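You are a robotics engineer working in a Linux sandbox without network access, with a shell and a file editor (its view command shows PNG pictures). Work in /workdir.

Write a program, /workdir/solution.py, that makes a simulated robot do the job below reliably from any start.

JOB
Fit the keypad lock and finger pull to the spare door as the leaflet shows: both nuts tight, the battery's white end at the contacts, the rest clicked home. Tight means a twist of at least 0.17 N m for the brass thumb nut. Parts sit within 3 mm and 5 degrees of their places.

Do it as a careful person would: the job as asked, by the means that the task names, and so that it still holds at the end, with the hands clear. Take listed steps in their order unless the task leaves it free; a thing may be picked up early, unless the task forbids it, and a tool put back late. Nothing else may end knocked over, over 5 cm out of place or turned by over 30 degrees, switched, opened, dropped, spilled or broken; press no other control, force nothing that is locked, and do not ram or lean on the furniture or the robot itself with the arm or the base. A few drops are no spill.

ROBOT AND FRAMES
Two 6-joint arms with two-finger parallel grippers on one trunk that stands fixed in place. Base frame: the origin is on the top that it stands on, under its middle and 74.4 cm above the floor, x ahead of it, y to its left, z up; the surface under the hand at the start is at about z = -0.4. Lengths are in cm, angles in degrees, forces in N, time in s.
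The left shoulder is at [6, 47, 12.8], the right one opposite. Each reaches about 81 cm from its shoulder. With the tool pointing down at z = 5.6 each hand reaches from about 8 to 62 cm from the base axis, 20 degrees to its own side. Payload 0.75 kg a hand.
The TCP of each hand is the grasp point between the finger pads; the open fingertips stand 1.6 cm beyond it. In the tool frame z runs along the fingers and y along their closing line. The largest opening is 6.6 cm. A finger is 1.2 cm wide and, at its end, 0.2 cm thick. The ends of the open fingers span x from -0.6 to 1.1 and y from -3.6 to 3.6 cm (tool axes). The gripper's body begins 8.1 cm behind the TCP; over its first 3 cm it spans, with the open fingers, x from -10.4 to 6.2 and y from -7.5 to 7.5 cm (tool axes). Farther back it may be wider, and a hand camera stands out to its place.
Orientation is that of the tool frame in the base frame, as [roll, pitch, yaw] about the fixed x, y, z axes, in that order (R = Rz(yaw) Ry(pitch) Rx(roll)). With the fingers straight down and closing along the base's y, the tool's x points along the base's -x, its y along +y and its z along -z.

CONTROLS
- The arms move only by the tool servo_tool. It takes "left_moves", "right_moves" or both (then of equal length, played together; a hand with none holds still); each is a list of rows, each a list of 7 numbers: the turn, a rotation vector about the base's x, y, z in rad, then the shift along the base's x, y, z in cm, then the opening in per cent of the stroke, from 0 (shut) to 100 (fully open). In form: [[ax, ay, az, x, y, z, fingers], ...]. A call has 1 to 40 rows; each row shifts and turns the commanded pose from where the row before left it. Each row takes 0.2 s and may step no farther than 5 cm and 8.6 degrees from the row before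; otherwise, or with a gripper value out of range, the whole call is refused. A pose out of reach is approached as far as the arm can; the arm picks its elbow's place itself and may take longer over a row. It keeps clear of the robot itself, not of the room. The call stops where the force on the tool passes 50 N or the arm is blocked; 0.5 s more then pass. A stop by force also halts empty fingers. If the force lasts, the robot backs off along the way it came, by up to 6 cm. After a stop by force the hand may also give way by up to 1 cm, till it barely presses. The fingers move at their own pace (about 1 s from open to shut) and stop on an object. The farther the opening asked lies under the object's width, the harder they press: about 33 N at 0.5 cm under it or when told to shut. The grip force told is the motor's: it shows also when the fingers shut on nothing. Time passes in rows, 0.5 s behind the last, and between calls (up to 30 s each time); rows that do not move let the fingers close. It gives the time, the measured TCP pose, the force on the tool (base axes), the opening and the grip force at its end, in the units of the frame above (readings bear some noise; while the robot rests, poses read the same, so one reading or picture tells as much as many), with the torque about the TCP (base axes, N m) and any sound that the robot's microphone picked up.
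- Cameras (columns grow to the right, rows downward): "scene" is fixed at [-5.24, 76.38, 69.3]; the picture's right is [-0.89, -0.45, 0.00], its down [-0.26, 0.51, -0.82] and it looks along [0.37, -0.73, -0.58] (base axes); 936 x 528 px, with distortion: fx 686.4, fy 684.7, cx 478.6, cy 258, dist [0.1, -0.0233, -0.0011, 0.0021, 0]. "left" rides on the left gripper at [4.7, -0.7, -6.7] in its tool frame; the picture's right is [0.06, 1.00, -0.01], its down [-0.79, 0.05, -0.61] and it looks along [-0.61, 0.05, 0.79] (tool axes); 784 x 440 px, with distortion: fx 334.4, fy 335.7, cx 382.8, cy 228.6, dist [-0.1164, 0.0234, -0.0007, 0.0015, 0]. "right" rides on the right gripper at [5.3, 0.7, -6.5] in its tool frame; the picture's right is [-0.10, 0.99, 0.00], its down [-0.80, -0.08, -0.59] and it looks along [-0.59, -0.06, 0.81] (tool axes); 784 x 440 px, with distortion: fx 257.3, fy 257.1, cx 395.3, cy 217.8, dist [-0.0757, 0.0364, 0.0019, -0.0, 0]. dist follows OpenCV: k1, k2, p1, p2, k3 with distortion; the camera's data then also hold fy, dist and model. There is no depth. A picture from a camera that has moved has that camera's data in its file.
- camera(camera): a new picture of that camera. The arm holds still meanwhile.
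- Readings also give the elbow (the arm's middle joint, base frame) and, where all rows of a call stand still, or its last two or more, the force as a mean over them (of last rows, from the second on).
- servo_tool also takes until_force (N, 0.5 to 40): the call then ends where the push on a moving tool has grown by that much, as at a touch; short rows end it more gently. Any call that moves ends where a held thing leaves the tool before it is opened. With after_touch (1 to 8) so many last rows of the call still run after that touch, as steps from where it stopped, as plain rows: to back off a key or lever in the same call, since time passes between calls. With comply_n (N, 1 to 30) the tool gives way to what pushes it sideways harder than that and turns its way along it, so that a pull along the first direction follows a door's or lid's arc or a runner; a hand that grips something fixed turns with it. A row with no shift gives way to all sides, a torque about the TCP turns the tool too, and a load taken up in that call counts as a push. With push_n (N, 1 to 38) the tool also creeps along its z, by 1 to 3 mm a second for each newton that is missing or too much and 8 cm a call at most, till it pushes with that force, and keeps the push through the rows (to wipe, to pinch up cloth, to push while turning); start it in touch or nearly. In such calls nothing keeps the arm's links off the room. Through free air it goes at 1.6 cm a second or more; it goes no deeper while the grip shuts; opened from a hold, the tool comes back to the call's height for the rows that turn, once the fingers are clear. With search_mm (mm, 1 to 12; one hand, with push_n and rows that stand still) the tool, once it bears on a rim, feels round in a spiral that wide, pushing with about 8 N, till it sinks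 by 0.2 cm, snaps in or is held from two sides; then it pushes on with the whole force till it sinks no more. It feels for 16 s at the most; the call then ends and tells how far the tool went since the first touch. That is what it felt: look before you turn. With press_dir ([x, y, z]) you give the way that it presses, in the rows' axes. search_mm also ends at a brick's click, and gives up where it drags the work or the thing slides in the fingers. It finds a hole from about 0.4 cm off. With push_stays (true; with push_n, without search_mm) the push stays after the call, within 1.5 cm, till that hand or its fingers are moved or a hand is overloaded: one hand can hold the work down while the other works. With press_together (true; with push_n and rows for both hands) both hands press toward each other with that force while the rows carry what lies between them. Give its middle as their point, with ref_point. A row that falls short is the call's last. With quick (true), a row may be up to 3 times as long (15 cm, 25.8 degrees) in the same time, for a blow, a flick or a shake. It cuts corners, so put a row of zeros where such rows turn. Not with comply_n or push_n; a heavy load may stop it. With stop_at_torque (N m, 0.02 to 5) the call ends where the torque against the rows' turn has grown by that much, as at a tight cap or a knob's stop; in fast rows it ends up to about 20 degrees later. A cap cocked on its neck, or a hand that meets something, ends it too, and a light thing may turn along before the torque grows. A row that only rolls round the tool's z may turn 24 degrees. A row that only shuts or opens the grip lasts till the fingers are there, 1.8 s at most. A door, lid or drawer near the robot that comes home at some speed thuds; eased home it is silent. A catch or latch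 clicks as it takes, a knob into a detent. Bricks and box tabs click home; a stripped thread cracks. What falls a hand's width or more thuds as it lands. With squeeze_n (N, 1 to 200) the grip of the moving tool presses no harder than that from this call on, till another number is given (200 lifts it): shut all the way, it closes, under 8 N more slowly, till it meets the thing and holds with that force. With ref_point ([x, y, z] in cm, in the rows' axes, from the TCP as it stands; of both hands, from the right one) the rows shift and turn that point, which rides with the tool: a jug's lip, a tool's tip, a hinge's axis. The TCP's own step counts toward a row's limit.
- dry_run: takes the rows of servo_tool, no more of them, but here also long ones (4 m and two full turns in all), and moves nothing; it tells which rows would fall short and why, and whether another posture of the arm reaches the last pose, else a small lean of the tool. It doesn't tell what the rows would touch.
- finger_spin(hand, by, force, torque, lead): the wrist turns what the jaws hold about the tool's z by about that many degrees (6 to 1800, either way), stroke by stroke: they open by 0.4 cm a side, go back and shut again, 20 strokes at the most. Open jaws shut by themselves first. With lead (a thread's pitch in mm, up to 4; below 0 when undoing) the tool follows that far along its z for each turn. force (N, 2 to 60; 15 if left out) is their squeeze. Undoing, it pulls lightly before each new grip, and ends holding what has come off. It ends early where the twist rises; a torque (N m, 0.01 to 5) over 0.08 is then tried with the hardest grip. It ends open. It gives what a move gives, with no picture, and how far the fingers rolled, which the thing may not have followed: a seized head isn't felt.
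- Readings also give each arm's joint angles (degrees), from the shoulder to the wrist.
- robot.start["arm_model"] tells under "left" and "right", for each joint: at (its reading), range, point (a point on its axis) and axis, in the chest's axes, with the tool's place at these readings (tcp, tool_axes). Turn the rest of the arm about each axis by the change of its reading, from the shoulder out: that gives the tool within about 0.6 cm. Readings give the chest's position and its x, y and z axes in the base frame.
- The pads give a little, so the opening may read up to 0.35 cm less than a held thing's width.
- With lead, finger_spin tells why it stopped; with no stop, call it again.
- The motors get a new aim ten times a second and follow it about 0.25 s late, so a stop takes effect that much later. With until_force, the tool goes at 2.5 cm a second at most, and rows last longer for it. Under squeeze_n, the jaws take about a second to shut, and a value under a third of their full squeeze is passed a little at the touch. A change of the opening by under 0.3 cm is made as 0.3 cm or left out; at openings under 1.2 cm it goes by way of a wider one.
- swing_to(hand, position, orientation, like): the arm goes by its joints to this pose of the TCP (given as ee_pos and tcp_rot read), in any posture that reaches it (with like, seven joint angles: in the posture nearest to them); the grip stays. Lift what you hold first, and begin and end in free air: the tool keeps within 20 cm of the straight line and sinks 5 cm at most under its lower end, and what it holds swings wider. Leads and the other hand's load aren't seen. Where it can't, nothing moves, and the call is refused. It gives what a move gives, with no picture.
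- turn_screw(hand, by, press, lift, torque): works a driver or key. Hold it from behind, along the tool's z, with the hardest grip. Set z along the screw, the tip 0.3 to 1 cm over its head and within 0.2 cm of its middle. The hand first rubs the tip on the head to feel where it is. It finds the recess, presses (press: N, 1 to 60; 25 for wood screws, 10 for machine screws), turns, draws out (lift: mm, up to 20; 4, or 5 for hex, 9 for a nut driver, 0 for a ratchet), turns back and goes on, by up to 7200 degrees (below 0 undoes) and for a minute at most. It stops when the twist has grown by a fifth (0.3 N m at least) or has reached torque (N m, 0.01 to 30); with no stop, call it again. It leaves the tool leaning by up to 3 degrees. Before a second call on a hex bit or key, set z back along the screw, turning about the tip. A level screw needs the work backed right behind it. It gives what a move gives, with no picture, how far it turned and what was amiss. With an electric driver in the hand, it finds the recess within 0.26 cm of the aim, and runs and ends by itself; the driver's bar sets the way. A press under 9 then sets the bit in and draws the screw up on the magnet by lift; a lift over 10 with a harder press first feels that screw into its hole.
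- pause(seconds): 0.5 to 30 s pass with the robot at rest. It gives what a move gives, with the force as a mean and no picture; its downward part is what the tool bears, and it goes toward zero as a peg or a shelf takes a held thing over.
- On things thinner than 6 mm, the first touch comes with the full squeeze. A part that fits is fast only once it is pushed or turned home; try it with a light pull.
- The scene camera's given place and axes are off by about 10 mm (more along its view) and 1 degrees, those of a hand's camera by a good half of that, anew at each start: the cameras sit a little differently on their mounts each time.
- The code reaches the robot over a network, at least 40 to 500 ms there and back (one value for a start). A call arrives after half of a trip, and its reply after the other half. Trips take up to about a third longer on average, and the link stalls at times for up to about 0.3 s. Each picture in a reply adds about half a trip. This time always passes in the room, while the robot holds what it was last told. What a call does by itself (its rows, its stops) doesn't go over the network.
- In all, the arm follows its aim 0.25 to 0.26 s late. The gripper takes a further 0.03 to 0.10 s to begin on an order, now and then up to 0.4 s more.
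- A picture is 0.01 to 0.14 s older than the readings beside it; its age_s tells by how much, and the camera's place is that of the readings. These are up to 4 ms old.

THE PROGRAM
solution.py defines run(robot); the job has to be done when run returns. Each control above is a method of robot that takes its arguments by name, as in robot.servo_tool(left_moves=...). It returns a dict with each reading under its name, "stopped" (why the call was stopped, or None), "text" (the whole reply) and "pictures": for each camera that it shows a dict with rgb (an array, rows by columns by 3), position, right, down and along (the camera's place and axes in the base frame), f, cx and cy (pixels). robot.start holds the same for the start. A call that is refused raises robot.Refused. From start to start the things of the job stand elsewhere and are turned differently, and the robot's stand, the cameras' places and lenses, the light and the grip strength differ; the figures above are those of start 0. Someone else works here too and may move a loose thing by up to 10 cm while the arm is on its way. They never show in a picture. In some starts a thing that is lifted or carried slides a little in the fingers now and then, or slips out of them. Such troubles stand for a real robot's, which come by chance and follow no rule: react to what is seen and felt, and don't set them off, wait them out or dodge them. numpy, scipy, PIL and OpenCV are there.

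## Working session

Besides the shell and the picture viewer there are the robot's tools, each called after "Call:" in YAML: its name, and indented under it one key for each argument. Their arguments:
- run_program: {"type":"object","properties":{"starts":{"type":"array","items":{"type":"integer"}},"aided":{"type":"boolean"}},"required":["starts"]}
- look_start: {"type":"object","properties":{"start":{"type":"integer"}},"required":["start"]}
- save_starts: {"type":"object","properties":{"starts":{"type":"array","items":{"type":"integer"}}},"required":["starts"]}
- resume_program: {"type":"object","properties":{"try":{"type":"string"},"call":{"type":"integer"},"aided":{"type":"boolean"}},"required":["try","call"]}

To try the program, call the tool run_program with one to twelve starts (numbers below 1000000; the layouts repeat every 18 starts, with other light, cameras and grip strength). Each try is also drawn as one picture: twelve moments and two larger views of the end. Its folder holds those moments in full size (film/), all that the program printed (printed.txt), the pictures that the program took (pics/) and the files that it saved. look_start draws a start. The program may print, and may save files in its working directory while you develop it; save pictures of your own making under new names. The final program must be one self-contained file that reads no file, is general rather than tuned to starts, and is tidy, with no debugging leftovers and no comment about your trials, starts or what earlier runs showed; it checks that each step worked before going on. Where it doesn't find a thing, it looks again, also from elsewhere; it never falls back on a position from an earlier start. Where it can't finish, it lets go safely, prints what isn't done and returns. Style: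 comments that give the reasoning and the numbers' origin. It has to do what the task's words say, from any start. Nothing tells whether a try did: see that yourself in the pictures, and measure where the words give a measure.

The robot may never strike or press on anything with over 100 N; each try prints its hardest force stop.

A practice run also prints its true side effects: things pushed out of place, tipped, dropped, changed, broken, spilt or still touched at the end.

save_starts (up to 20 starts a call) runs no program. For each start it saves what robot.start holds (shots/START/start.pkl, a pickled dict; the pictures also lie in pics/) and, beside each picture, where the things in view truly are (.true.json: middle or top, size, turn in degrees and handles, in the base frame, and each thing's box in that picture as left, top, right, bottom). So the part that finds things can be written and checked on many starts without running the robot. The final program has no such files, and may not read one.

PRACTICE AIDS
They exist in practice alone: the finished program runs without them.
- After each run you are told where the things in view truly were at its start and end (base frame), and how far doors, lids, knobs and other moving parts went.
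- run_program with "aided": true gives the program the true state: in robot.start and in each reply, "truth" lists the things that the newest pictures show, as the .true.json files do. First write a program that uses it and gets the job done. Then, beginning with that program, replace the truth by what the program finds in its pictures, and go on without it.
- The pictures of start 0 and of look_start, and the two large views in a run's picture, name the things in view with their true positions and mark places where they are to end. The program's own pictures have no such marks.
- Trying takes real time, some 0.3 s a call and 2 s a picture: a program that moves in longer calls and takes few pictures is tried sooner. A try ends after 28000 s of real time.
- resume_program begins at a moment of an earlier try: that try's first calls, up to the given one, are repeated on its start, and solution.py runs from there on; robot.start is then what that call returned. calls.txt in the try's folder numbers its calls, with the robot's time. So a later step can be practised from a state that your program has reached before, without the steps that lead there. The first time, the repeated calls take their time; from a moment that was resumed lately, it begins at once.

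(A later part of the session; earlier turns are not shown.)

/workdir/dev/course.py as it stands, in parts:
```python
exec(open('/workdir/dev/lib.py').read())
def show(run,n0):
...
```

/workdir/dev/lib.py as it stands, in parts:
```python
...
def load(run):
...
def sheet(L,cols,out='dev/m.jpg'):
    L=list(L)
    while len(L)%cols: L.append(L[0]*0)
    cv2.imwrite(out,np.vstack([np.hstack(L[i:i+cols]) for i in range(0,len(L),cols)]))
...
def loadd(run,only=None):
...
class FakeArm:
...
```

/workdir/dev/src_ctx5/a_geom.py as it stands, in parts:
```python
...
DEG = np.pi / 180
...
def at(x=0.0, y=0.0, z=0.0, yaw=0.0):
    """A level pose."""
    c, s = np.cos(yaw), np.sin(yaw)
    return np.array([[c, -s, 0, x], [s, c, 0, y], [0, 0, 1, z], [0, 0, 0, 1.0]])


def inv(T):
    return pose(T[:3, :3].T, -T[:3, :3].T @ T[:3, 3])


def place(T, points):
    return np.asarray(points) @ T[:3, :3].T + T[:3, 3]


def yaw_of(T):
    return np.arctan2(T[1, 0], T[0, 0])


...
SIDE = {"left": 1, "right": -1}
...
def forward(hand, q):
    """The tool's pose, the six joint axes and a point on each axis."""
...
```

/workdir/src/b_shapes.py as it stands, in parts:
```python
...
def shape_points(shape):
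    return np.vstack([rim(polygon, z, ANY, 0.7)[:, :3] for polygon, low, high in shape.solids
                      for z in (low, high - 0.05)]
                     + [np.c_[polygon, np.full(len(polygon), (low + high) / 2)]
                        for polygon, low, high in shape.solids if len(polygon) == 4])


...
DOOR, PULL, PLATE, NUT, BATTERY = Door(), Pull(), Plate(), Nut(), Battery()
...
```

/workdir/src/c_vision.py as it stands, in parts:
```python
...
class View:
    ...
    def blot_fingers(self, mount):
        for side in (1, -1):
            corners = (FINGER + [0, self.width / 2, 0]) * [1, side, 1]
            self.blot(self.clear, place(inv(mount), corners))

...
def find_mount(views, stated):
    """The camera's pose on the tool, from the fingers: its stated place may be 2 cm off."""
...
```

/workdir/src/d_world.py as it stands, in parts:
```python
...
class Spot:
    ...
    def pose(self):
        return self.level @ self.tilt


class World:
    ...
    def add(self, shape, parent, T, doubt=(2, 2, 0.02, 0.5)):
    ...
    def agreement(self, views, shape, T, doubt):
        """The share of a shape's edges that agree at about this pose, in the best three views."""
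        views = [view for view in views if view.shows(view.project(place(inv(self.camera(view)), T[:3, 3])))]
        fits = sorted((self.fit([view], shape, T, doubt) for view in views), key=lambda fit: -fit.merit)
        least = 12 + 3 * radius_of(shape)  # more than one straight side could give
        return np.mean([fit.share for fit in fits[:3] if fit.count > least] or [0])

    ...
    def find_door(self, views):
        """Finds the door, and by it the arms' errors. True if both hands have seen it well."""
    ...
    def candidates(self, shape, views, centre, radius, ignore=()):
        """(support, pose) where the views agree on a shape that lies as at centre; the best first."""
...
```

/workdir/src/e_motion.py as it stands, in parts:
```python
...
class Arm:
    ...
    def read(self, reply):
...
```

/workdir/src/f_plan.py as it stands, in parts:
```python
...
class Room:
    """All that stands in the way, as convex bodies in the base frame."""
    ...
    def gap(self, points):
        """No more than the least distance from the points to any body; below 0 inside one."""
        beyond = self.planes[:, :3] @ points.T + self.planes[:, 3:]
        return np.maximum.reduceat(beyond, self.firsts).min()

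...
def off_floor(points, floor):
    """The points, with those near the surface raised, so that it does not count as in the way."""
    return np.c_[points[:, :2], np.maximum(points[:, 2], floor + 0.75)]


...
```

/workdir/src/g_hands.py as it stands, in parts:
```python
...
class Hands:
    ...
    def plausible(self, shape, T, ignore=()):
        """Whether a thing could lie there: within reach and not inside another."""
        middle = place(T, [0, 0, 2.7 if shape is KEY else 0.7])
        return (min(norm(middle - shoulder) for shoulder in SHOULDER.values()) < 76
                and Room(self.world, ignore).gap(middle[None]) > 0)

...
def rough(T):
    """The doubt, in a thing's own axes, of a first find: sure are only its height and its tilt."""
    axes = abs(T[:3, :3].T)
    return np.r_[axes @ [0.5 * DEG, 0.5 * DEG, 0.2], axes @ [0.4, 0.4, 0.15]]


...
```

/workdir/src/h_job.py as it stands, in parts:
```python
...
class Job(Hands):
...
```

```bash
cd /workdir && sed -n 1,12p runs/029_start27/log.txt | cut -c1-200; sed -n 28,76p runs/029_start27/log.txt | grep -v "weak\|settle\|dry_run" | cut -c1-200; ls runs | grep 028; grep -a "fetch lock\|slid" runs/028_start9/log.txt runs/028_start27/log.txt 2>/dev/null| cut -c1-200
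```

```text
[64 110s] door [37.21 -5.01  3.8  -0.14] -0.19 14
[64 110s] keypad cover 1.00 (array([27.25, 27.46]), 'truth-est [ 0.65 -0.06  0.19] yaw 1.0 tilt 0')
[64 110s] finger pull 0.90 (array([ 40.  , -43.25]), 'truth-est [0.6  0.15 0.19] yaw 0.4 tilt 0')
[64 110s] lock plate 0.54 (array([41.3,  9.7]), 'truth-est [-4.4  -2.4   0.19] yaw -101.9 tilt 0')
[64 110s] key stand 0.99 (array([ 28.3, -40.3]), 'truth-est [ 0.8  -0.    0.19] yaw -1.0 tilt 0')
[64 110s] battery 0.94 (array([ 28.5, -29.1]), 'truth-est [ 0.8  -0.    0.19] yaw -2.1 tilt 0')
[64 110s] thumb nut 0.92 (array([57.55, 14.4 ]), 'truth-est [0.55 0.1  0.19] yaw -0.0 tilt 0')
[64 110s] thumb nut 0.93 (array([  8.7, -26.1]), 'truth-est [ 0.5  -0.2   0.19] yaw -0.0 tilt 0')
[64 110s] knob 0.97 (array([ 18.5, -46.6]), 'truth-est [ 0.7  -0.1   0.19] yaw 7.1 tilt 0')
[95 192s]       > dry_run {} left hand would fall short: row 6, 7 (row 6: the arm is stretched; short by 0.6 cm and 2.0 degrees; another posture of the arm reaches the last pose)
[103 236s]       > dry_run {} left hand would fall short: row 3, 4 (row 3: the arm is stretched; short by 0.8 cm and 4.0 degrees; another posture of the arm reaches the last pose)
[106 241s]    search lock plate [55.99 14.22  2.61] [(74, 81), (54, 43), (37, 43), (31, 22), (28, 39), (24, 43)]
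[222 595s]    hover 135 1.00 [-0.13 -0.04  0.06] r[-0.   0.2  0. ]
[225 599s]    at grasp [0.06 0.   0.02] r[-0.2 -0.1 -0.5] [0.3 0.2 2.1] truth-est [ 0.21 -0.13 -0.14] yaw 0.0 tilt 0
[226 601s]    shut 3.08 [ 0.13 -0.05  0.11] r[-0.1  0.1 -0.6] [-0.47  0.26  1.98]
[228 602s]    grip 123 1.00 change [ 0.02 -0.01 -0.04] r[ 0.2 -0.   0.5]
[235 614s]    grip 125 1.00 change [-0.01 -0.    0.39] r[-0.1  1.1 -0.5]
[239 621s]    grip 125 1.00 change [-0.01 -0.    0.39] r[-0.1  1.1 -0.5]
[239 621s]    above [-0.03 -0.06] [ 0.01 -0.04  2.13] r[ 0.1 -0.4 -0. ] [-1.17 -0.54  0.99]
[247 629s]    grip 125 1.00 change [-0.01 -0.    0.39] r[-0.1  1.1 -0.5]
[247 629s]    down [ 0.05 -0.03  0.45] r[ 0.2 -0.2  0. ] [0.02 0.95 2.31] truth-est [ 0.37 -0.03 -0.11] yaw -0.1 tilt 1
[259 642s]   seated finger pull 1.00 [0.01 0.   0.08 0.  ] truth-est [ 0.42 -0.08  0.02] yaw -0.1 tilt 0
[267 658s]       > servo_tool {} heard: snap
[267 658s]    pushed [-1.34 -0.17 26.01] snap
[278 670s]   seated finger pull 1.00 [ 0.01  0.02 -0.03 -0.  ] truth-est [ 0.42 -0.11  0.04] yaw -0.0 tilt 0
[278 670s] == lock plate
[278 670s]   !! the lock plate cannot be got from where it lies
[281 674s] == lock plate
[292 694s]       > servo_tool {} left hand out of reach, approached as far as the arm can: row 14 (row 14: the arm is stretched; short by 0.4 cm and 2.0 degrees)
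[295 696s]    search lock plate [57.78 14.53  0.01] [(41, 33), (35, 36), (33, 42), (31, 20), (31, 19), (30, 14)]
[320 788s]    search lock plate [63.68 10.43  4.4 ] [(41, 50), (0, 107), (0, 91), (0, 59)]
[332 832s]    search lock plate [65.68 23.43  4.4 ] [(29, 29), (27, 16), (25, 33), (25, 30), (25, 19), (23, 20)]
[375 957s]    search lock plate [55.99 15.02  2.86] [(78, 90), (41, 48), (38, 46), (38, 43), (34, 44), (25, 20)]
[388 996s]    search lock plate [34.39 13.71  6.7 ] [(55, 90), (52, 100), (48, 96), (34, 47), (27, 53), (27, 52)]
[400 1045s]    search lock plate [30.   27.03  3.9 ] [(23, 38)]
[443 1164s]    search lock plate [ 63.34 -36.77   6.71] [(71, 39), (46, 38), (27, 25), (0, 180), (0, 163), (0, 31)]
[455 1199s]    search lock plate [ 70.91 -44.01   2.53] [(61, 51), (58, 51), (49, 47), (0, 76), (0, 75)]
[468 1233s]    search lock plate [62.53 -3.03  6.71] [(0, 119), (0, 82)]
[480 1276s]    search lock plate [ 68.35 -11.89   2.87] [(75, 57), (33, 40), (32, 18), (26, 33), (25, 26), (24, 33)]
[480 1276s]    found [58.65 13.95  2.86] truth-est [-21.75  -6.65  -2.86] yaw 160.5 tilt 0
[480 1276s]   !! the lock plate cannot be got from where it lies
028_start18
028_start20
028_start22
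028_start24
028_start27
028_start28
028_start29
028_start30
028_start31
028_start32
028_start33
028_start35
runs/028_start27/log.txt:[160 274s]  fetch lock plate left True [36.5   7.3  -0.12] [-3.26  0.    3.98] r[0. 0. 0.]
runs/028_start27/log.txt:[179 310s]    slid 12.50 [-0.39  0.11  0.07] r[ 0.  -0.4  0.3] [ 3.6 -4.5  6.6]
```

```bash
cd /workdir && cat src/d_world.py | sed -n 95,230p; cat dev/ov.py
```

```text
        first = 0 if hand == "left" else 42
        out[:, first:first + 42] = -np.hstack([adjoint(back @ frame) for frame in frames])
        while spot:
            first = 84 + 4 * self.spots.index(spot)
            out[:, first:first + 4] = adjoint(
                back @ spot.level @ at(yaw=-spot.value[3]))[:, [3, 4, 5, 2]]
            spot = spot.parent
        return out

    def solve(self, latest, rounds=2, robust=True):
        """Fits everything; pictures from postures like that of the latest view count most."""
        for _ in range(rounds):
            offsets = np.concatenate([self.errors["left"], self.errors["right"]]
                                     + [spot.value - spot.guess for spot in self.spots])
            normal, slope = np.diag(self.doubts()**-2), offsets / self.doubts()**2
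            known = {}
            for hand, joints, spot, fit in self.sightings:
                if id(joints) not in known:
                    known[id(joints)] = self.frames(hand, joints)
                frames = known[id(joints)]
                in_tool = inv(frames[-1]) @ spot.pose
                misfit = fit.root @ to_twist(inv(self.mounts[hand] @ fit.pose) @ in_tool) - fit.target
                unlike = min(norm(joints - latest.joints), 1) if hand == latest.hand else 1
                blur = fit.root @ adjoint(inv(in_tool)) * VIEW_DOUBT * (1 + 3 * unlike)
                weight = np.linalg.inv(np.eye(6) + blur @ blur.T)
                if robust:  # a false sighting must not drag the rest along
                    weight /= 1 + misfit @ weight @ misfit / 16
                rows = fit.root @ self.slopes(hand, frames, spot)
                used = np.flatnonzero(rows.any(0))
                rows = rows[:, used]
                normal[np.ix_(used, used)] += rows.T @ weight @ rows
                slope[used] += rows.T @ weight @ misfit
            self.covariance = np.linalg.inv(normal)
            step = self.covariance @ slope
            self.errors["left"] -= step[:42]
            self.errors["right"] -= step[42:84]
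            for spot, change in zip(self.spots, step[84:].reshape(-1, 4)):
                spot.value -= change

    def fit(self, views, shape, T, doubt, reaches=NEAR_REACHES, own=None):
        """Fits a shape that is expected at T, leaving out the edges that other things hide."""
        def edges(view, eye):
            others = [(spot.shape, spot.pose) for spot in self.present if spot is not own]
            others += [(held, self.tool(view.hand, view.joints) @ grip)
                       for held, grip in view.holding if held is not own]
            rows = shape.edges(eye)
            for other, where in others:
                shift = inv(where) @ T
                # What a thing stands on or in touches its edges and must not count as hiding them.
                margin = -0.1 if other is DOOR or shift[2, 3] > 0.25 else 0.12
                rows = rows[~hidden(place(shift, rows[:, :3]), place(shift, eye), other.solids, margin)]
            return rows

        camera = self.camera(views[0])
        shots = [(view, inv(self.camera(view)) @ camera, partial(edges, view)) for view in views]
        turns = [1, 1, 1 if shape.period else 1e-4, 1, 1, 1]
        fit = Fit(shots, inv(camera) @ T, np.multiply(doubt, turns), reaches)
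        fit.root = fit.root * turns
        return fit

    def sight(self, view, spot, reaches=NEAR_REACHES):
        """Fits a spot's shape in a view, with as much freedom as there is doubt about it."""
        slopes = self.slopes(view.hand, self.frames(view.hand, view.joints), spot)
        doubt = np.sqrt(np.diag(slopes @ self.covariance @ slopes.T)) + 5 * VIEW_DOUBT
        return self.fit([view], spot.shape, spot.pose, doubt, reaches, spot)

    def agreement(self, views, shape, T, doubt):
        """The share of a shape's edges that agree at about this pose, in the best three views."""
        views = [view for view in views if view.shows(view.project(place(inv(self.camera(view)), T[:3, 3])))]
        fits = sorted((self.fit([view], shape, T, doubt) for view in views), key=lambda fit: -fit.merit)
        least = 12 + 3 * radius_of(shape)  # more than one straight side could give
        return np.mean([fit.share for fit in fits[:3] if fit.count > least] or [0])

    def record(self, view, spot, fit):
        self.sightings.append((view.hand, view.joints, spot, fit))

    def seek(self, view, shape, centre, radius, spread=np.pi, ignore=()):
        """Likely poses of a shape, looking past the fingers and the things already known."""
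        camera, mask = self.camera(view), view.clear.copy()
        for spot in self.present:
            for polygon, low, high in spot.shape.solids:
                if spot not in ignore and spot.pose[2, 3] + high > centre[2, 3] + 0.5:
                    heights = (high,) if spot is self.door else (low, high)
                    corners = [[*xy, z] for xy in polygon[::1 + len(polygon) // 9] for z in heights]
                    view.blot(mask, place(inv(camera) @ spot.pose, corners))
        return seek(view, mask, camera, shape, centre, radius, spread)

    def find_door(self, views):
        """Finds the door, and by it the arms' errors. True if both hands have seen it well."""
        ahead = self.bench.pose @ at(34, 0, Door.HEIGHT)  # where both arms can work
        best = {}
        for view in views:
            for _, T in self.seek(view, DOOR, ahead, 16, 30 * DEG)[:1]:
                fit = self.fit([view], DOOR, T, [4 * DEG] * 3 + [2] * 3, WIDE_REACHES)
                if fit.share > 0.8 and fit.merit > best.get(view.hand, [40])[0]:
                    best[view.hand] = fit.merit, view, T, fit
        if len(best) < 2:
            return False
        self.door = self.add(DOOR, self.bench, best["left"][2], (5, 5, 0.05, 0.3))
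        for _, view, _, fit in best.values():
            self.record(view, self.door, fit)
        self.solve(view, 4, robust=False)
        for hand, (_, first, _, _) in best.items():
            rest = [view for view in views if view.hand == hand and view is not first]
            for view in sorted(rest, key=lambda view: norm(view.joints - first.joints)):
                fit = self.sight(view, self.door, WIDE_REACHES)
                if fit.share > 0.75 and fit.count > 30:
                    self.record(view, self.door, fit)
                    self.solve(view, robust=False)
        return True

    def candidates(self, shape, views, centre, radius, ignore=()):
        """(support, pose) where the views agree on a shape that lies as at centre; the best first."""
        if tilt_of(centre) > DEG:
            tipped = Tipped(shape, centre[:3, :3])
            found = self.candidates(tipped, views, centre @ inv(tipped.inner), radius, ignore)
            return [(support, T @ tipped.inner) for support, T in found]
        found = [self.seek(view, shape, centre, radius, ignore=ignore)[:40] for view in views]
        found = [each for each in found if each]
        if not found:
            return []
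        poses = [T for each in found for _, T in each]
        places = np.array([[*T[:2, 3], yaw_of(T)] for T in poses])
        support = np.array([0.01 * score for each in found for score, _ in each])
        for each in found:
            apart = places[:, None] - [[*T[:2, 3], yaw_of(T)] for _, T in each]
            turn = wrap(apart[..., 2], shape.period) if shape.period else 0
            alike = np.exp(-(norm(apart[..., :2]) / 1.2)**2 - (turn / 0.6)**2)
            support += (alike * [max(score - 0.25, 0)**2 for score, _ in each]).max(1)
        out = []
        for i in np.argsort(-support):
            if all(norm(places[i, :2] - T[:2, 3]) > 1.2 for _, T in out):
                out.append((np.sqrt(support[i]), poses[i]))
        return out


# usage: ov.py run Shape n1 n2 ... : crops with the model's edges (as believed / refitted with -f)
exec(open('dev/lib.py').read())
run,sh=sys.argv[1],SHN[sys.argv[2]]; fit='-f' in sys.argv; raw='-r' in sys.argv; ns=[int(x) for x in sys.argv[3:] if x[0]!='-']
V,_=loadd(run,ns); L=[]
for v in V:
    c=[inv(v.d['mount'])@g for s,g in v.holding if s is sh] or [inv(v.d['camera'])@T for s,T in v.d['present'] if SHN[s] is sh]
    T=min(c,key=lambda T:norm(T[:3,3])); txt=str(v.n)
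    if fit:
        f=Fit([(v,np.eye(4),sh.edges)],T,[.02,.02,.05,.4,.4,.2],(12,)+NEAR_REACHES); T=f.pose; txt+=f' {f.count} {f.share:.2f}'
    rows=sh.edges(inv(T)[:3,3]); L.append(crop(v,T,rows,380,txt))
sheet(L,min(4,len(L)))
```

```bash
cd /workdir && cat > dev/t1.py <<'E'
exec(open('/workdir/dev/lib.py').read())
A,log=loadd('029_start27',range(0,66))
L=[]
for v in A[:16]:
    im=v.lens['rgb'][:,:,::-1].copy(); cv2.putText(im,str(v.n),(5,25),0,1,(0,255,255),2); L.append(cv2.resize(im,(392,220)))
sheet(L,4)
E
python dev/t1.py
```

```text
(no output)
```

View /workdir/dev/m.jpg

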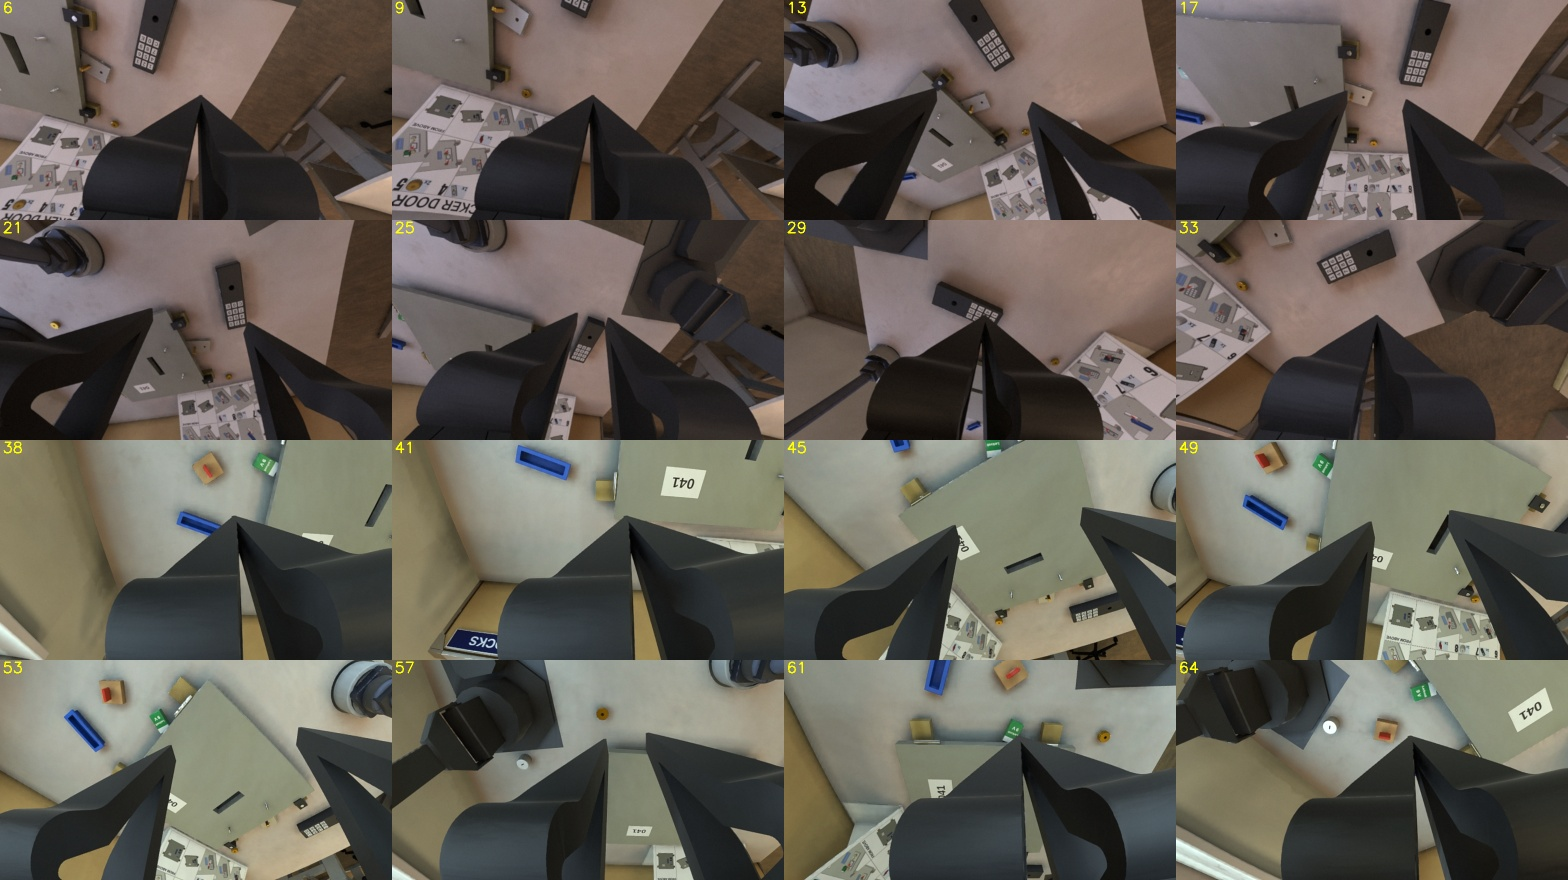

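```bash
cd /workdir && sed -n '/^def seek/,/^def [a-z]*(/p' src/c_vision.py | head -90; sed -n '/^class Plate/,/^class /p' src/b_shapes.py; nproc; free -g | head -2
```

```text
def seek(view, mask, camera, shape, centre, radius, spread=np.pi):
    """Likely (score, pose) of a shape round a level pose, the best first."""
    size = radius_of(shape)
    margin = radius + size + 4
    plan = PlanView(view, mask, camera, centre[2, 3] + shape.face, centre[:2, 3] - margin,
                    centre[:2, 3] + margin, shape.cell)
    spread = min(spread, shape.period / 2)
    turns = int(2 * spread * size / (3 * shape.cell)) + 1
    yaws = ((np.arange(turns) + 0.5) / turns * 2 - 1) * spread
    # A thing looks the same only while it is seen from much the same side: so go tile by tile.
    tiles = int(np.ceil(radius / (0.2 * (camera[2, 3] - centre[2, 3]))))
    middles = ((np.arange(tiles) + 0.5) / tiles * 2 - 1) * radius
    cells = int(radius / tiles / shape.cell) + 1
    found = []
    for T in (at(x, y) @ centre for x in middles for y in middles):
        i, j = ((T[:2, 3] - plan.low) / shape.cell).astype(int)
        steep = norm(T[:2, 3] - camera[:2, 3]) < 2 * (camera[2, 3] - centre[2, 3])
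        if steep and plan.shown[i - cells:i + cells, j - cells:j + cells].any():
            found += [plan.match(shape, T @ at(yaw=yaw), cells) for yaw in yaws]
    return sorted(found, key=lambda item: -item[0])


class Plate:
    name, face, period, cell = "lock plate", 1.3, 2 * np.pi, 0.2
    TOP, FRAME_X, SPINDLE_X = 1.0, 1.81, -3.41
    body, frame = (rect(16.8, 5.04), 0, TOP), (rect(5.55, 3.34, FRAME_X), TOP, 1.59)
    contacts = (rect(0.3, 2.1, 4.42), TOP, 2.4)
    spindle = (rect(0.68, 0.68, SPINDLE_X), TOP, 4.38)
    solids = [(rect(17.4, 5.6), 0, 0.3), body, frame, contacts, spindle]

    def edges(self, eye):
        rows = np.vstack([silhouette(*self.frame, eye, DARK), silhouette(*self.spindle, eye, BRASS),
                          floor_seen(rect(4.98, 2.77, self.FRAME_X), *self.frame[1:], eye, LIGHT),
                          rim(self.body[0], self.TOP, ANY, 0.7)]
                         + [rim(disc(0.75, side * Door.STUD_X, 0, 12), self.TOP, DARK)
                            for side in (-1, 1)])
        return rows[~hidden(rows[:, :3], eye, [self.body, self.contacts, self.spindle])]


class Nut:
2
               total        used        free      shared  buff/cache   available
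Mem:               3           0           3           0           0           3
```

```bash
cd /workdir && sed -n '/^class PlanView/,/^def seek/p' src/c_vision.py; cat > dev/t1.py <<'E'
exec(open('/workdir/dev/lib.py').read())
def survey_state(run):
    A,log=loadd(run,range(0,67)); A=A[:16]; W=World()
    for h in SIDE:
        vs=[v for v in A if v.hand==h]; p=vs[0].lens; st=inv(forward(h,vs[0].joints)[0])@pose(np.column_stack([p['right'],p['down'],p['along']]),p['position'])
        W.mounts[h]=inv(find_mount([v for v in vs if v.width>1.5],st).pose)
        for v in vs: v.blot_fingers(W.mounts[h])
    W.find_door(A); J=Job.__new__(Job); J.world=W; J.fitted=[]; J.arms={h:FakeArm(h) for h in SIDE}
    return J,A
if __name__=='__main__':
  J,A=survey_state(sys.argv[1]); W=J.world
  tr=[v.truth['plate'][0] for v in A if 'plate' in v.truth][0]; print(tr[:3,3],yaw_of(tr)/DEG)
  for s,T in W.candidates(PLATE,A,W.bench.pose@at(30),52)[:14]:
    print('%.2f'%s,T[:2,3],'%.0f'%(yaw_of(T)/DEG),J.plausible(PLATE,T),'gap %.2f'%Room(W).gap(off_floor(place(T,shape_points(PLATE)),T[2,3])),'agree %.2f'%W.agreement(A,PLATE,T,rough(T)))
E
time python dev/t1.py 029_start27
```

```text
class PlanView:
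    """A picture laid out on a level plane, with how strongly each cell is an edge of each kind."""
    WAYS = 16

    def __init__(self, view, mask, camera, height, low, high, cell):
        self.eye, self.height, self.low, self.cell = camera[:3, 3], height, low, cell
        x, y = np.mgrid[low[0]:high[0]:cell, low[1]:high[1]:cell].astype(np.float32)
        points = place(inv(camera).astype(np.float32), np.stack([x, y, 0 * x + height], -1))
        pixels = view.project(points).astype(np.float32)
        blur = max(0.6, 0.5 * cell * view.lens["f"] / max(self.eye[2] - height, 5))
        image = cv2.remap(cv2.GaussianBlur(view.image, (0, 0), blur), pixels, None, cv2.INTER_LINEAR)
        self.shown = cv2.erode(cv2.remap(mask, pixels, None, cv2.INTER_NEAREST), None)
        self.slopes = [cv2.Sobel(image, -1, 0, 1) / -8, cv2.Sobel(image, -1, 1, 0) / -8]
        self.falls, self.maps = {}, {}

    def response(self, shade, way):
        if shade not in self.falls:
            x, y = (slope @ SHADES[LIGHT if shade == ANY else shade] for slope in self.slopes)
            size = np.hypot(x, y) + 1e-6
            self.falls[shade] = x / size, y / size, size / (size + (0.02 if shade == ANY else 0.04))
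        if (shade, way) not in self.maps:
            x, y, strength = self.falls[shade]
            angle = way * 2 * np.pi / self.WAYS
            along = x * float(np.cos(angle)) + y * float(np.sin(angle))
            along = abs(along) if shade == ANY else np.maximum(along, 0)
            sharp = along * along * along * strength
            # A cell's leeway; and what cannot be seen counts a little more than bare bench.
            self.maps[shade, way] = np.where(self.shown, 0.3 * sharp + 0.7 * cv2.dilate(sharp, None),
                                             np.float32(0.15))
        return self.maps[shade, way]

    def match(self, shape, T, cells):
        """The best score of the shape within so many cells of the pose T, and the pose there."""
        rows = shape.edges(place(inv(T), self.eye))
        rows = rows[::1 + len(rows) // 90]
        rays = [place(T, rows[:, :3] + 0.01 * step) - self.eye
                for step in (0, rows[:, 3:6], rows[:, 6:9])]
        points, ahead, out = (self.eye[:2] + ray[:, :2] * (self.height - self.eye[2]) / ray[:, 2:]
                              for ray in rays)
        normals = (ahead - points)[:, ::-1] * [1, -1]
        normals *= np.sign((normals * (out - points)).sum(1))[:, None]
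        ways = np.round(np.arctan2(normals[:, 1], normals[:, 0]) * self.WAYS / (2 * np.pi))
        corners = np.round((points - self.low) / self.cell).astype(int) - cells
        size = 2 * cells + 1
        total = np.zeros((size, size), np.float32)
        for (i, j), shade, way in zip(corners.tolist(), rows[:, 9].astype(int).tolist(),
                                      (ways.astype(int) % self.WAYS).tolist()):
            window = self.response(shade, way)[max(i, 0):i + size, max(j, 0):j + size]
            if window.shape == total.shape:
                total += window
        best = np.array(np.unravel_index(total.argmax(), total.shape))
        return total.max() / max(len(rows), 10), at(*(best - cells) * self.cell) @ T


def seek(view, mask, camera, shape, centre, radius, spread=np.pi):
[36.9  7.3  0. ] -114.99999999999997
0.44 [30.9 27.5] -6 True gap 0.75 agree 0.34
0.43 [30.5 26.1] -21 True gap 0.75 agree 0.29
0.39 [35.   24.91] 163 True gap 0.75 agree 0.33
0.38 [29.1 25.9] -9 True gap 0.75 agree 0.32
0.36 [29.9 28.3] -13 True gap 0.75 agree 0.32
0.31 [32.3 27.5] -6 True gap 0.75 agree 0.31
0.30 [35.6  27.11] 178 True gap 0.75 agree 0.29
0.29 [ 41.1 -40.3] -111 True gap -0.42 agree 0.31
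0.29 [32.9 25.1] 171 True gap 0.75 agree 0.31
0.29 [33.6  27.11] 167 True gap 0.75 agree 0.34
0.27 [ 40.1 -43.1] 66 True gap 0.75 agree 0.31
0.27 [33.9 23.7] 77 True gap 0.75 agree 0.36
0.27 [28.6  28.51] -28 True gap 0.75 agree 0.26
0.26 [31.3 24.9] -6 True gap 0.75 agree 0.29
real	1m3.853s
user	1m2.885s
sys	0m0.762s
```

```bash
cd /workdir && python - <<'E'
import json,glob,numpy as np
for s in range(18):
    o={}
    for f in glob.glob(f'shots/{s}/pics/*.true.json'):
        d=json.load(open(f)); d=d if isinstance(d,list) else d.get('things',d)
        for t in d: o[t['name']]=t
    if s==0: print(list(o)); print([v for k,v in o.items() if 'leaf' in k])
    for k,t in o.items():
        if 'leaf' in k: print(s,t['centre'],t.get('size'),t['yaw'],t['foot_top_z'],'door',[(v['centre'][:2],v['yaw']) for k,v in o.items() if k.endswith('door')])
E
sed -n 1,140p src/b_shapes.py
```

```text
['lock plate', 'blue finger pull', 'brass thumb nut', 'green block battery', 'keypad cover', 'silver lock knob', 'red master key', 'keypad lock leaflet', 'key stand']
[{'name': 'keypad lock leaflet', 'centre': [58.6, 32.6, 13.1], 'size': [42.7, 19.6, 27.0], 'yaw': -75.0, 'tilt': 0, 'foot_top_z': [-0.4, 26.6], 'box': [52, 88, 503, 456]}]
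0 [58.6, 32.6, 13.1] [42.7, 19.6, 27.0] -75.0 [-0.4, 26.6] door []
1 [66.3, 22.7, 13.6] [45.0, 20.7, 28.5] -91.0 [-0.7, 27.8] door []
2 [64.9, 5.2, 13.2] [43.4, 19.9, 27.4] -107.0 [-0.5, 27.0] door []
3 [61.6, 16.9, 12.2] [41.3, 19.0, 26.1] -88.0 [-0.8, 25.3] door []
4 [60.2, 32.0, 11.8] [40.3, 18.5, 25.5] -87.0 [-0.9, 24.6] door []
5 [64.3, 29.7, 13.3] [44.6, 20.5, 28.2] -85.0 [-0.8, 27.4] door []
6 [67.8, -2.3, 12.8] [42.7, 19.6, 27.0] -100.0 [-0.7, 26.3] door []
7 [65.1, 17.3, 13.2] [41.7, 19.1, 26.3] -90.0 [0.0, 26.3] door []
8 [70.5, 13.5, 13.6] [43.1, 19.7, 27.2] -97.0 [0.0, 27.2] door []
10 [62.2, 19.4, 12.5] [41.9, 19.2, 26.4] -72.0 [-0.7, 25.7] door []
11 [68.0, 24.0, 12.4] [40.0, 18.3, 25.3] -91.0 [-0.3, 25.0] door []
12 [65.5, 16.6, 13.4] [45.2, 20.7, 28.5] -87.0 [-0.8, 27.7] door []
13 [72.2, 10.0, 13.3] [44.2, 20.3, 27.9] -99.0 [-0.6, 27.3] door []
14 [69.3, 18.9, 13.7] [43.7, 20.0, 27.6] -91.0 [-0.1, 27.5] door []
15 [67.3, 9.9, 12.7] [42.3, 19.4, 26.7] -89.0 [-0.7, 26.0] door []
17 [59.5, 28.0, 13.0] [41.1, 18.8, 25.9] -75.0 [0.0, 25.9] door []
# ------------------------------------------------------------------------------------------
# Shapes. Every thing is a few upright convex prisms. Its edges are rows of
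# [point (3), tangent (3), outward direction (3), shade, length, stretch]: the picture is more
# of that shade inside the edge than outside, and a stretch is one straight side or one circle.
# ------------------------------------------------------------------------------------------

DARK, LIGHT, BLUE, BRASS, RED, GREEN, ANY = range(7)
# Mixes of red, green and blue. Those of the colours are nought on greys, so shadows drop out.
SHADES = np.array([[-1 / 3] * 3, [1 / 3] * 3, [-1, 0, 1], [0.5, 0.5, -1], [1, -1, 0],
                   [-0.8, 1, -0.2], [0, 0, 0]], np.float32)


def rect(length, width, x=0.0, y=0.0):
    return np.array([[1, -1], [1, 1], [-1, 1], [-1, -1]]) * [length / 2, width / 2] + [x, y]


def disc(diameter, x=0.0, y=0.0, sides=24):
    """A polygon whose sides touch the circle."""
    angles = (np.arange(sides) + 0.5) * 2 * np.pi / sides
    return np.c_[np.cos(angles), np.sin(angles)] * diameter / 2 / np.cos(np.pi / sides) + [x, y]


def walls(polygon):
    """The sides of an anticlockwise polygon and their outward normals."""
    sides = np.roll(polygon, -1, axis=0) - polygon
    return sides, unit(sides[:, ::-1] * [1, -1])


def line(start, end, outward, shade, step=0.3):
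    start, end = np.asarray(start, float), np.asarray(end, float)
    length = norm(end - start)
    count = max(1, int(length / step + 0.437))
    rows = np.empty((count, 12))
    rows[:, :3] = start + np.outer((np.arange(count) + 1) / (count + 1), end - start)
    rows[:, 3:] = *((end - start) / length), *outward, shade, length / (count + 1), 0
    rows[0, 11] = 1
    return rows


def rim(polygon, height, shade, step=0.3, keep=None):
    """The edges round a polygon; each side may lie at a height of its own."""
    sides, normals = walls(polygon)
    heights = np.broadcast_to(height, len(polygon))
    keep = np.ones(len(polygon), bool) if keep is None else np.asarray(keep, bool)
    if len(polygon) > 8:
        zeros = np.zeros(len(polygon))
        rows = np.c_[polygon + sides / 2, heights, unit(sides), zeros, normals, zeros,
                     zeros + shade, norm(sides), zeros][keep]
        rows[::6, 11] = 1
        return rows
    return np.vstack([np.empty((0, 12))] + [
        line([*corner, z], [*(corner + side), z], [*normal, 0], shade, step)
        for corner, side, normal, z, kept in zip(polygon, sides, normals, heights, keep) if kept])


def facing(polygon, eye):
    return ((eye[:2] - polygon) * walls(polygon)[1]).sum(1) > 0


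def silhouette(polygon, low, high, eye, shade, step=0.3, foot=True):
    """The outline of a prism: the edges between a face that is seen and one that is not."""
    front = facing(polygon, eye)
    normals = walls(polygon)[1]
    rows = [rim(polygon, high, shade, step, front != (eye[2] > high)),
            rim(polygon, low, shade, step, foot & (front != (eye[2] < low)))]
    rows[0][:, 8], rows[1][:, 8] = 1, -1
    for i in np.flatnonzero(front != np.roll(front, 1)):
        outward = [*(normals[i] + normals[i - 1]), 0]
        rows.append(line([*polygon[i], low], [*polygon[i], high], outward, shade, step))
    return np.vstack(rows)


def floor_seen(polygon, low, high, eye, shade):
    """The outline of what shows of a pit's floor: near walls by their top, far ones by the foot."""
    near = facing(polygon, eye)
    rows = rim(polygon, np.where(near, high, low), shade)
    rays = rows[:, :3] - eye
    normals = walls(polygon)[1]
    keep = np.ones(len(rows), bool)
    for z in (low, high):
        hits = eye[:2] + rays[:, :2] * ((z - eye[2]) / rays[:, 2:])
        keep &= (hits @ normals.T - (polygon * normals).sum(1)).max(1) < 0.01
    return rows[keep]


def hidden(points, eye, solids, margin=-0.03):
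    """Which points lie behind one of the prisms (polygon, low, high), grown by the margin."""
    out = np.zeros(len(points), bool)
    for polygon, low, high in solids:
        normals = walls(polygon)[1]
        faces = np.vstack([np.c_[normals, np.zeros(len(normals))], UP, -UP])
        room = np.r_[(polygon * normals).sum(1), high, -low] + margin - faces @ eye
        rate = (points - eye) @ faces.T + 1e-12
        crossing = room / rate
        enter = np.where(rate < 0, crossing, 0).max(1)
        leave = np.where(rate > 0, crossing, 1).min(1)
        out |= np.maximum(enter, 0) < np.minimum(leave, 1)
    return out


# The sizes below are the kit's, measured from many close pictures. A part's frame has its origin
# in the middle of its underside and x along its length, toward the end that goes away from the
# robot on the leaflet. Of each: solids; face, the height of its most telling edges; period, the
# turn after which it looks the same; cell, the grain in cm at which it is sought.


class Door:
    """The origin is the middle of the slot, on the top face; the lock goes on the +y side."""
    name, face, period, cell = "door", 0.0, 2 * np.pi, 0.5
    HEIGHT, THICK, LOCK_Y, STUD_X, STUD_TOP = 3.8, 1.8, 7.5, 6.6, 2.2
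    leaf, slot, label = rect(36, 37, 0, -5.02), rect(9.36, 2.36), rect(5.24, 7.44, 10, -11.5)
    clamps = [(rect(2.4, 3.78, x, 14.61), 0, 0.3) for x in (-13, 13)]
    blocks = [(rect(2.4, 2.9, x, 15.05), -3.8, 0) for x in (-13, 13)]
    battens = [(rect(3.6, 44, x, -5), -3.8, -1.8) for x in (-13, 13)]
    hinges = [(rect(5, 0.6, x, -23.85), -1.3, -0.3) for x in (-12, 12)]
    studs = [(rect(0.5, 0.5, x, 7.5), 0, 2.2) for x in (-STUD_X, STUD_X)]
    solids = [(leaf, -THICK, 0)] + clamps + blocks + battens + hinges + studs

    def edges(self, eye):
        rows = [rim(self.slot, 0, DARK, 0.4), rim(self.label, 0, LIGHT, 0.5),
                rim(self.leaf, -0.06, ANY, 1.2)]
        rows += [rim(top, high, DARK, 0.5, ~facing(top, eye)) for top, _, high in self.clamps]
        rows = np.vstack(rows)
        return rows[~hidden(rows[:, :3], eye, self.clamps + self.blocks)]


class Pull:
    name, face, period, cell = "finger pull", 2.0, np.pi, 0.25
    flange, body = (rect(10.16, 3.15), 1.55, 1.97), (rect(9.3, 2.2), 0, 1.55)
    solids = [flange, body]

    def edges(self, eye):
        rows = np.vstack([silhouette(*self.flange, eye, BLUE), silhouette(*self.body, eye, BLUE),
                          rim(rect(8.62, 1.78), 2.0, DARK)])
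        return rows[~hidden(rows[:, :3], eye, self.solids)]


class Plate:
    name, face, period, cell = "lock plate", 1.3, 2 * np.pi, 0.2
    TOP, FRAME_X, SPINDLE_X = 1.0, 1.81, -3.41
```

```bash
cd /workdir && cat > dev/t2.py <<'E'
exec(open('/workdir/dev/lib.py').read())
L=[]
for run,ns in (('029_start27',(9,17,33)),('029_start18',(6,9,33)),('029_start24',(9,17,45))):
  A,log=loadd(run,ns)
  for v in A:
    im=v.lens['rgb'][:,:,::-1].copy(); cv2.putText(im,run+' %d'%v.n,(5,25),0,.7,(0,255,255),2); L.append(cv2.resize(im,(520,292)))
for s in (0,6,8):
    L.append(cv2.resize(cv2.imread(f'shots/{s}/pics/000_scene.png'),(520,292)))
sheet(L,3)
E
python dev/t2.py
```

```text
(no output)
```

View /workdir/dev/m.jpg

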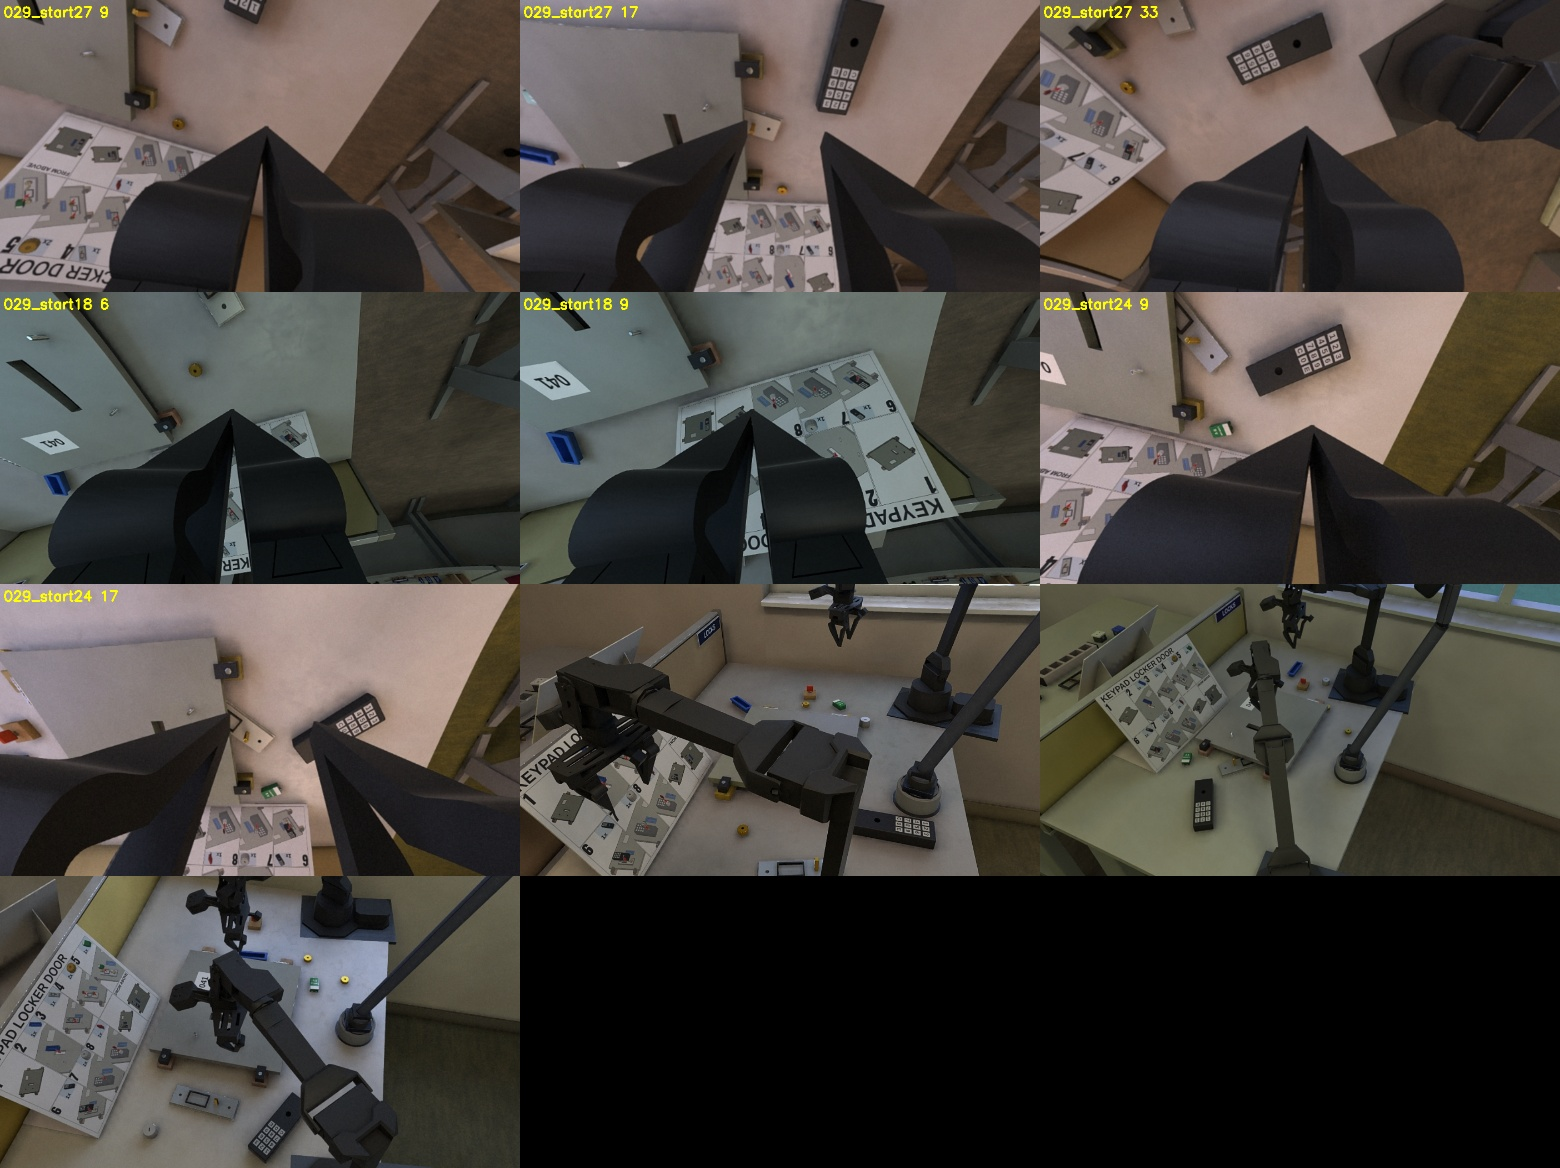

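```bash
cd /workdir && sed -n '/^class View/,/^class Fit/p' src/c_vision.py | head -75; cat > dev/cache.py <<'E'
exec(open('/workdir/dev/lib.py').read())
def survey_state(run):
    A,log=loadd(run,range(0,70)); A=A[:16]; W=World(); f=f'/workdir/dev/cache/{run}.pkl'
    if os.path.exists(f):
        W.mounts,W.errors,b,D=pickle.load(open(f,'rb')); W.bench.value[:]=b; W.door=W.add(DOOR,W.bench,D)
        for v in A: v.blot_fingers(W.mounts[v.hand])
    else:
        for h in SIDE:
            vs=[v for v in A if v.hand==h]; p=vs[0].lens; st=inv(forward(h,vs[0].joints)[0])@pose(np.column_stack([p['right'],p['down'],p['along']]),p['position'])
            W.mounts[h]=inv(find_mount([v for v in vs if v.width>1.5],st).pose)
            for v in vs: v.blot_fingers(W.mounts[h])
        assert W.find_door(A); pickle.dump((W.mounts,W.errors,W.bench.value,W.door.pose),open(f,'wb'))
    J=Job.__new__(Job); J.world=W; J.fitted=[]; J.arms={h:FakeArm(h) for h in SIDE}
    J.truth={}
    for v in A:
        for t in v.d['truth']: J.truth[t['name'].split()[-1]]=t
    return J,A
RUNS=sorted(os.path.basename(r) for r in glob.glob('/workdir/runs/0*') if os.path.basename(r)>='027' and os.path.exists(r+'/dev.pkl'))
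E
mkdir -p dev/cache; cat > dev/t1.py <<'E'
exec(open('/workdir/dev/cache.py').read())
for r in RUNS[int(sys.argv[1])::2]:
    try: survey_state(r)
    except Exception as e: print(r,repr(e))
E
time (python dev/t1.py 0 & python dev/t1.py 1; wait); ls dev/cache | wc -l
```

```text
class View:
    """One picture of a hand's camera, with the arm's readings at that moment."""

    def __init__(self, hand, picture, joints, width, holding=()):
        self.hand, self.joints, self.width, self.lens = hand, joints, width, picture
        self.holding = holding  # (shape, its pose in the tool's frame), if any
        image = np.asarray(picture["rgb"], np.float32)
        # The upper part is mostly bench or door, both grey: it sets brightness and colour cast.
        self.image = image / np.maximum(np.median(image[:200:3, ::3], axis=(0, 1)), 30)
        self.clear = np.zeros(image.shape[:2], np.uint8)
        self.clear[4:-4, 4:-4] = 1

    def project(self, points):
        lens = self.lens
        depth = np.maximum(points[..., 2], 0.1)
        x, y = points[..., 0] / depth, points[..., 1] / depth
        k1, k2, p1, p2, k3 = lens.get("dist", np.zeros(5))
        r = np.minimum(x * x + y * y, 5)
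        gain = 1 + r * (k1 + r * (k2 + r * k3))
        u = (x * gain + 2 * p1 * x * y + p2 * (r + 2 * x * x)) * lens["f"] + lens["cx"]
        v = (y * gain + p1 * (r + 2 * y * y) + 2 * p2 * x * y) * lens.get("fy", lens["f"])
        return np.stack([u, v + lens["cy"]], -1)

    def blot(self, mask, corners):
        """Clears from the mask what a convex body covers (its corners in the camera's frame)."""
        points = np.vstack([(corners + share * (corners[:, None] - corners)).reshape(-1, 3)
                            for share in (0.25, 0.5)] + [corners])
        points = points[points[:, 2] > 0.5]
        if len(points):
            pixels = np.clip(self.project(points), -2e4, 2e4).astype(np.int32)
            cv2.fillConvexPoly(mask, cv2.convexHull(pixels), 0)
            cv2.polylines(mask, [cv2.convexHull(pixels)], True, 0, 5)

    def blot_fingers(self, mount):
        for side in (1, -1):
            corners = (FINGER + [0, self.width / 2, 0]) * [1, side, 1]
            self.blot(self.clear, place(inv(mount), corners))

    def shows(self, pixels):
        columns, rows = np.clip(pixels, 0, np.array(self.clear.shape[::-1]) - 1).astype(int).T
        return self.clear[rows, columns] > 0

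    def edge_offsets(self, pixels, normals, spans, shades, reach):
        """How far along each normal the picture's edge lies, and how strong it is."""
        steps = np.arange(-reach - 2, reach + 2.01, 0.5)
        grid = (pixels[:, None, None] + normals[:, None, None] * steps[:, None, None]
                + spans[:, None, None] * np.linspace(-0.4, 0.4, 5)[:, None])
        grid = grid.reshape(len(pixels), -1, 2).astype(np.float32)
        cuts = cv2.remap(self.image, grid, None, cv2.INTER_CUBIC, borderMode=cv2.BORDER_REPLICATE)
        cuts = cuts.reshape(len(pixels), len(steps), 5, 3).mean(2)
        fall = -2 * gaussian_filter1d(cuts, 1.5, axis=1, order=1, mode="nearest")
        fall = np.where((shades == ANY)[:, None], norm(fall) / np.sqrt(3),
                        np.einsum("ndc,nc->nd", fall, SHADES[shades]))
        peak = (fall >= np.roll(fall, 1, 1)) & (fall >= np.roll(fall, -1, 1)) & (abs(steps) <= reach)
        best = np.clip(np.argmax(peak * fall / (1 + (steps / reach)**2), 1), 1, len(steps) - 2)
        each = np.arange(len(pixels))
        before, top, after = fall[each, best - 1], fall[each, best], fall[each, best + 1]
        offsets = steps[best] + 0.25 * (before - after) / np.minimum(before - 2 * top + after, -1e-9)
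        strengths = top * peak[each, best]
        return np.where(strengths > FAINT, offsets, 0), np.where(strengths > FAINT, strengths, 0)

    def equations(self, T, rows, reach):
        """Weighted rows [slope to T's twist, offset] of the edges in view, and which agree."""
        stretch = np.cumsum(rows[:, 11]).astype(int)
        shown = self.shows(self.project(place(T, rows[:, :3])))
        if not shown.any():
            return np.zeros((0, 7)), np.zeros(0, bool)
        rows, stretch = rows[shown], stretch[shown]
        points = place(T, rows[:, :3])
        pixels = self.project(points)
        slopes = np.stack([self.project(points + 0.01 * axis) - pixels for axis in T[:3, :3].T], 2)
        slopes /= 0.01
        tangents = np.einsum("nij,nj->ni", slopes, rows[:, 3:6])
        normals = unit(tangents[:, ::-1] * [1, -1])
        normals *= np.sign(np.einsum("ni,nij,nj->n", normals, slopes, rows[:, 6:9]))[:, None]
30
real	1m15.991s
user	2m22.228s
sys	0m6.389s
```

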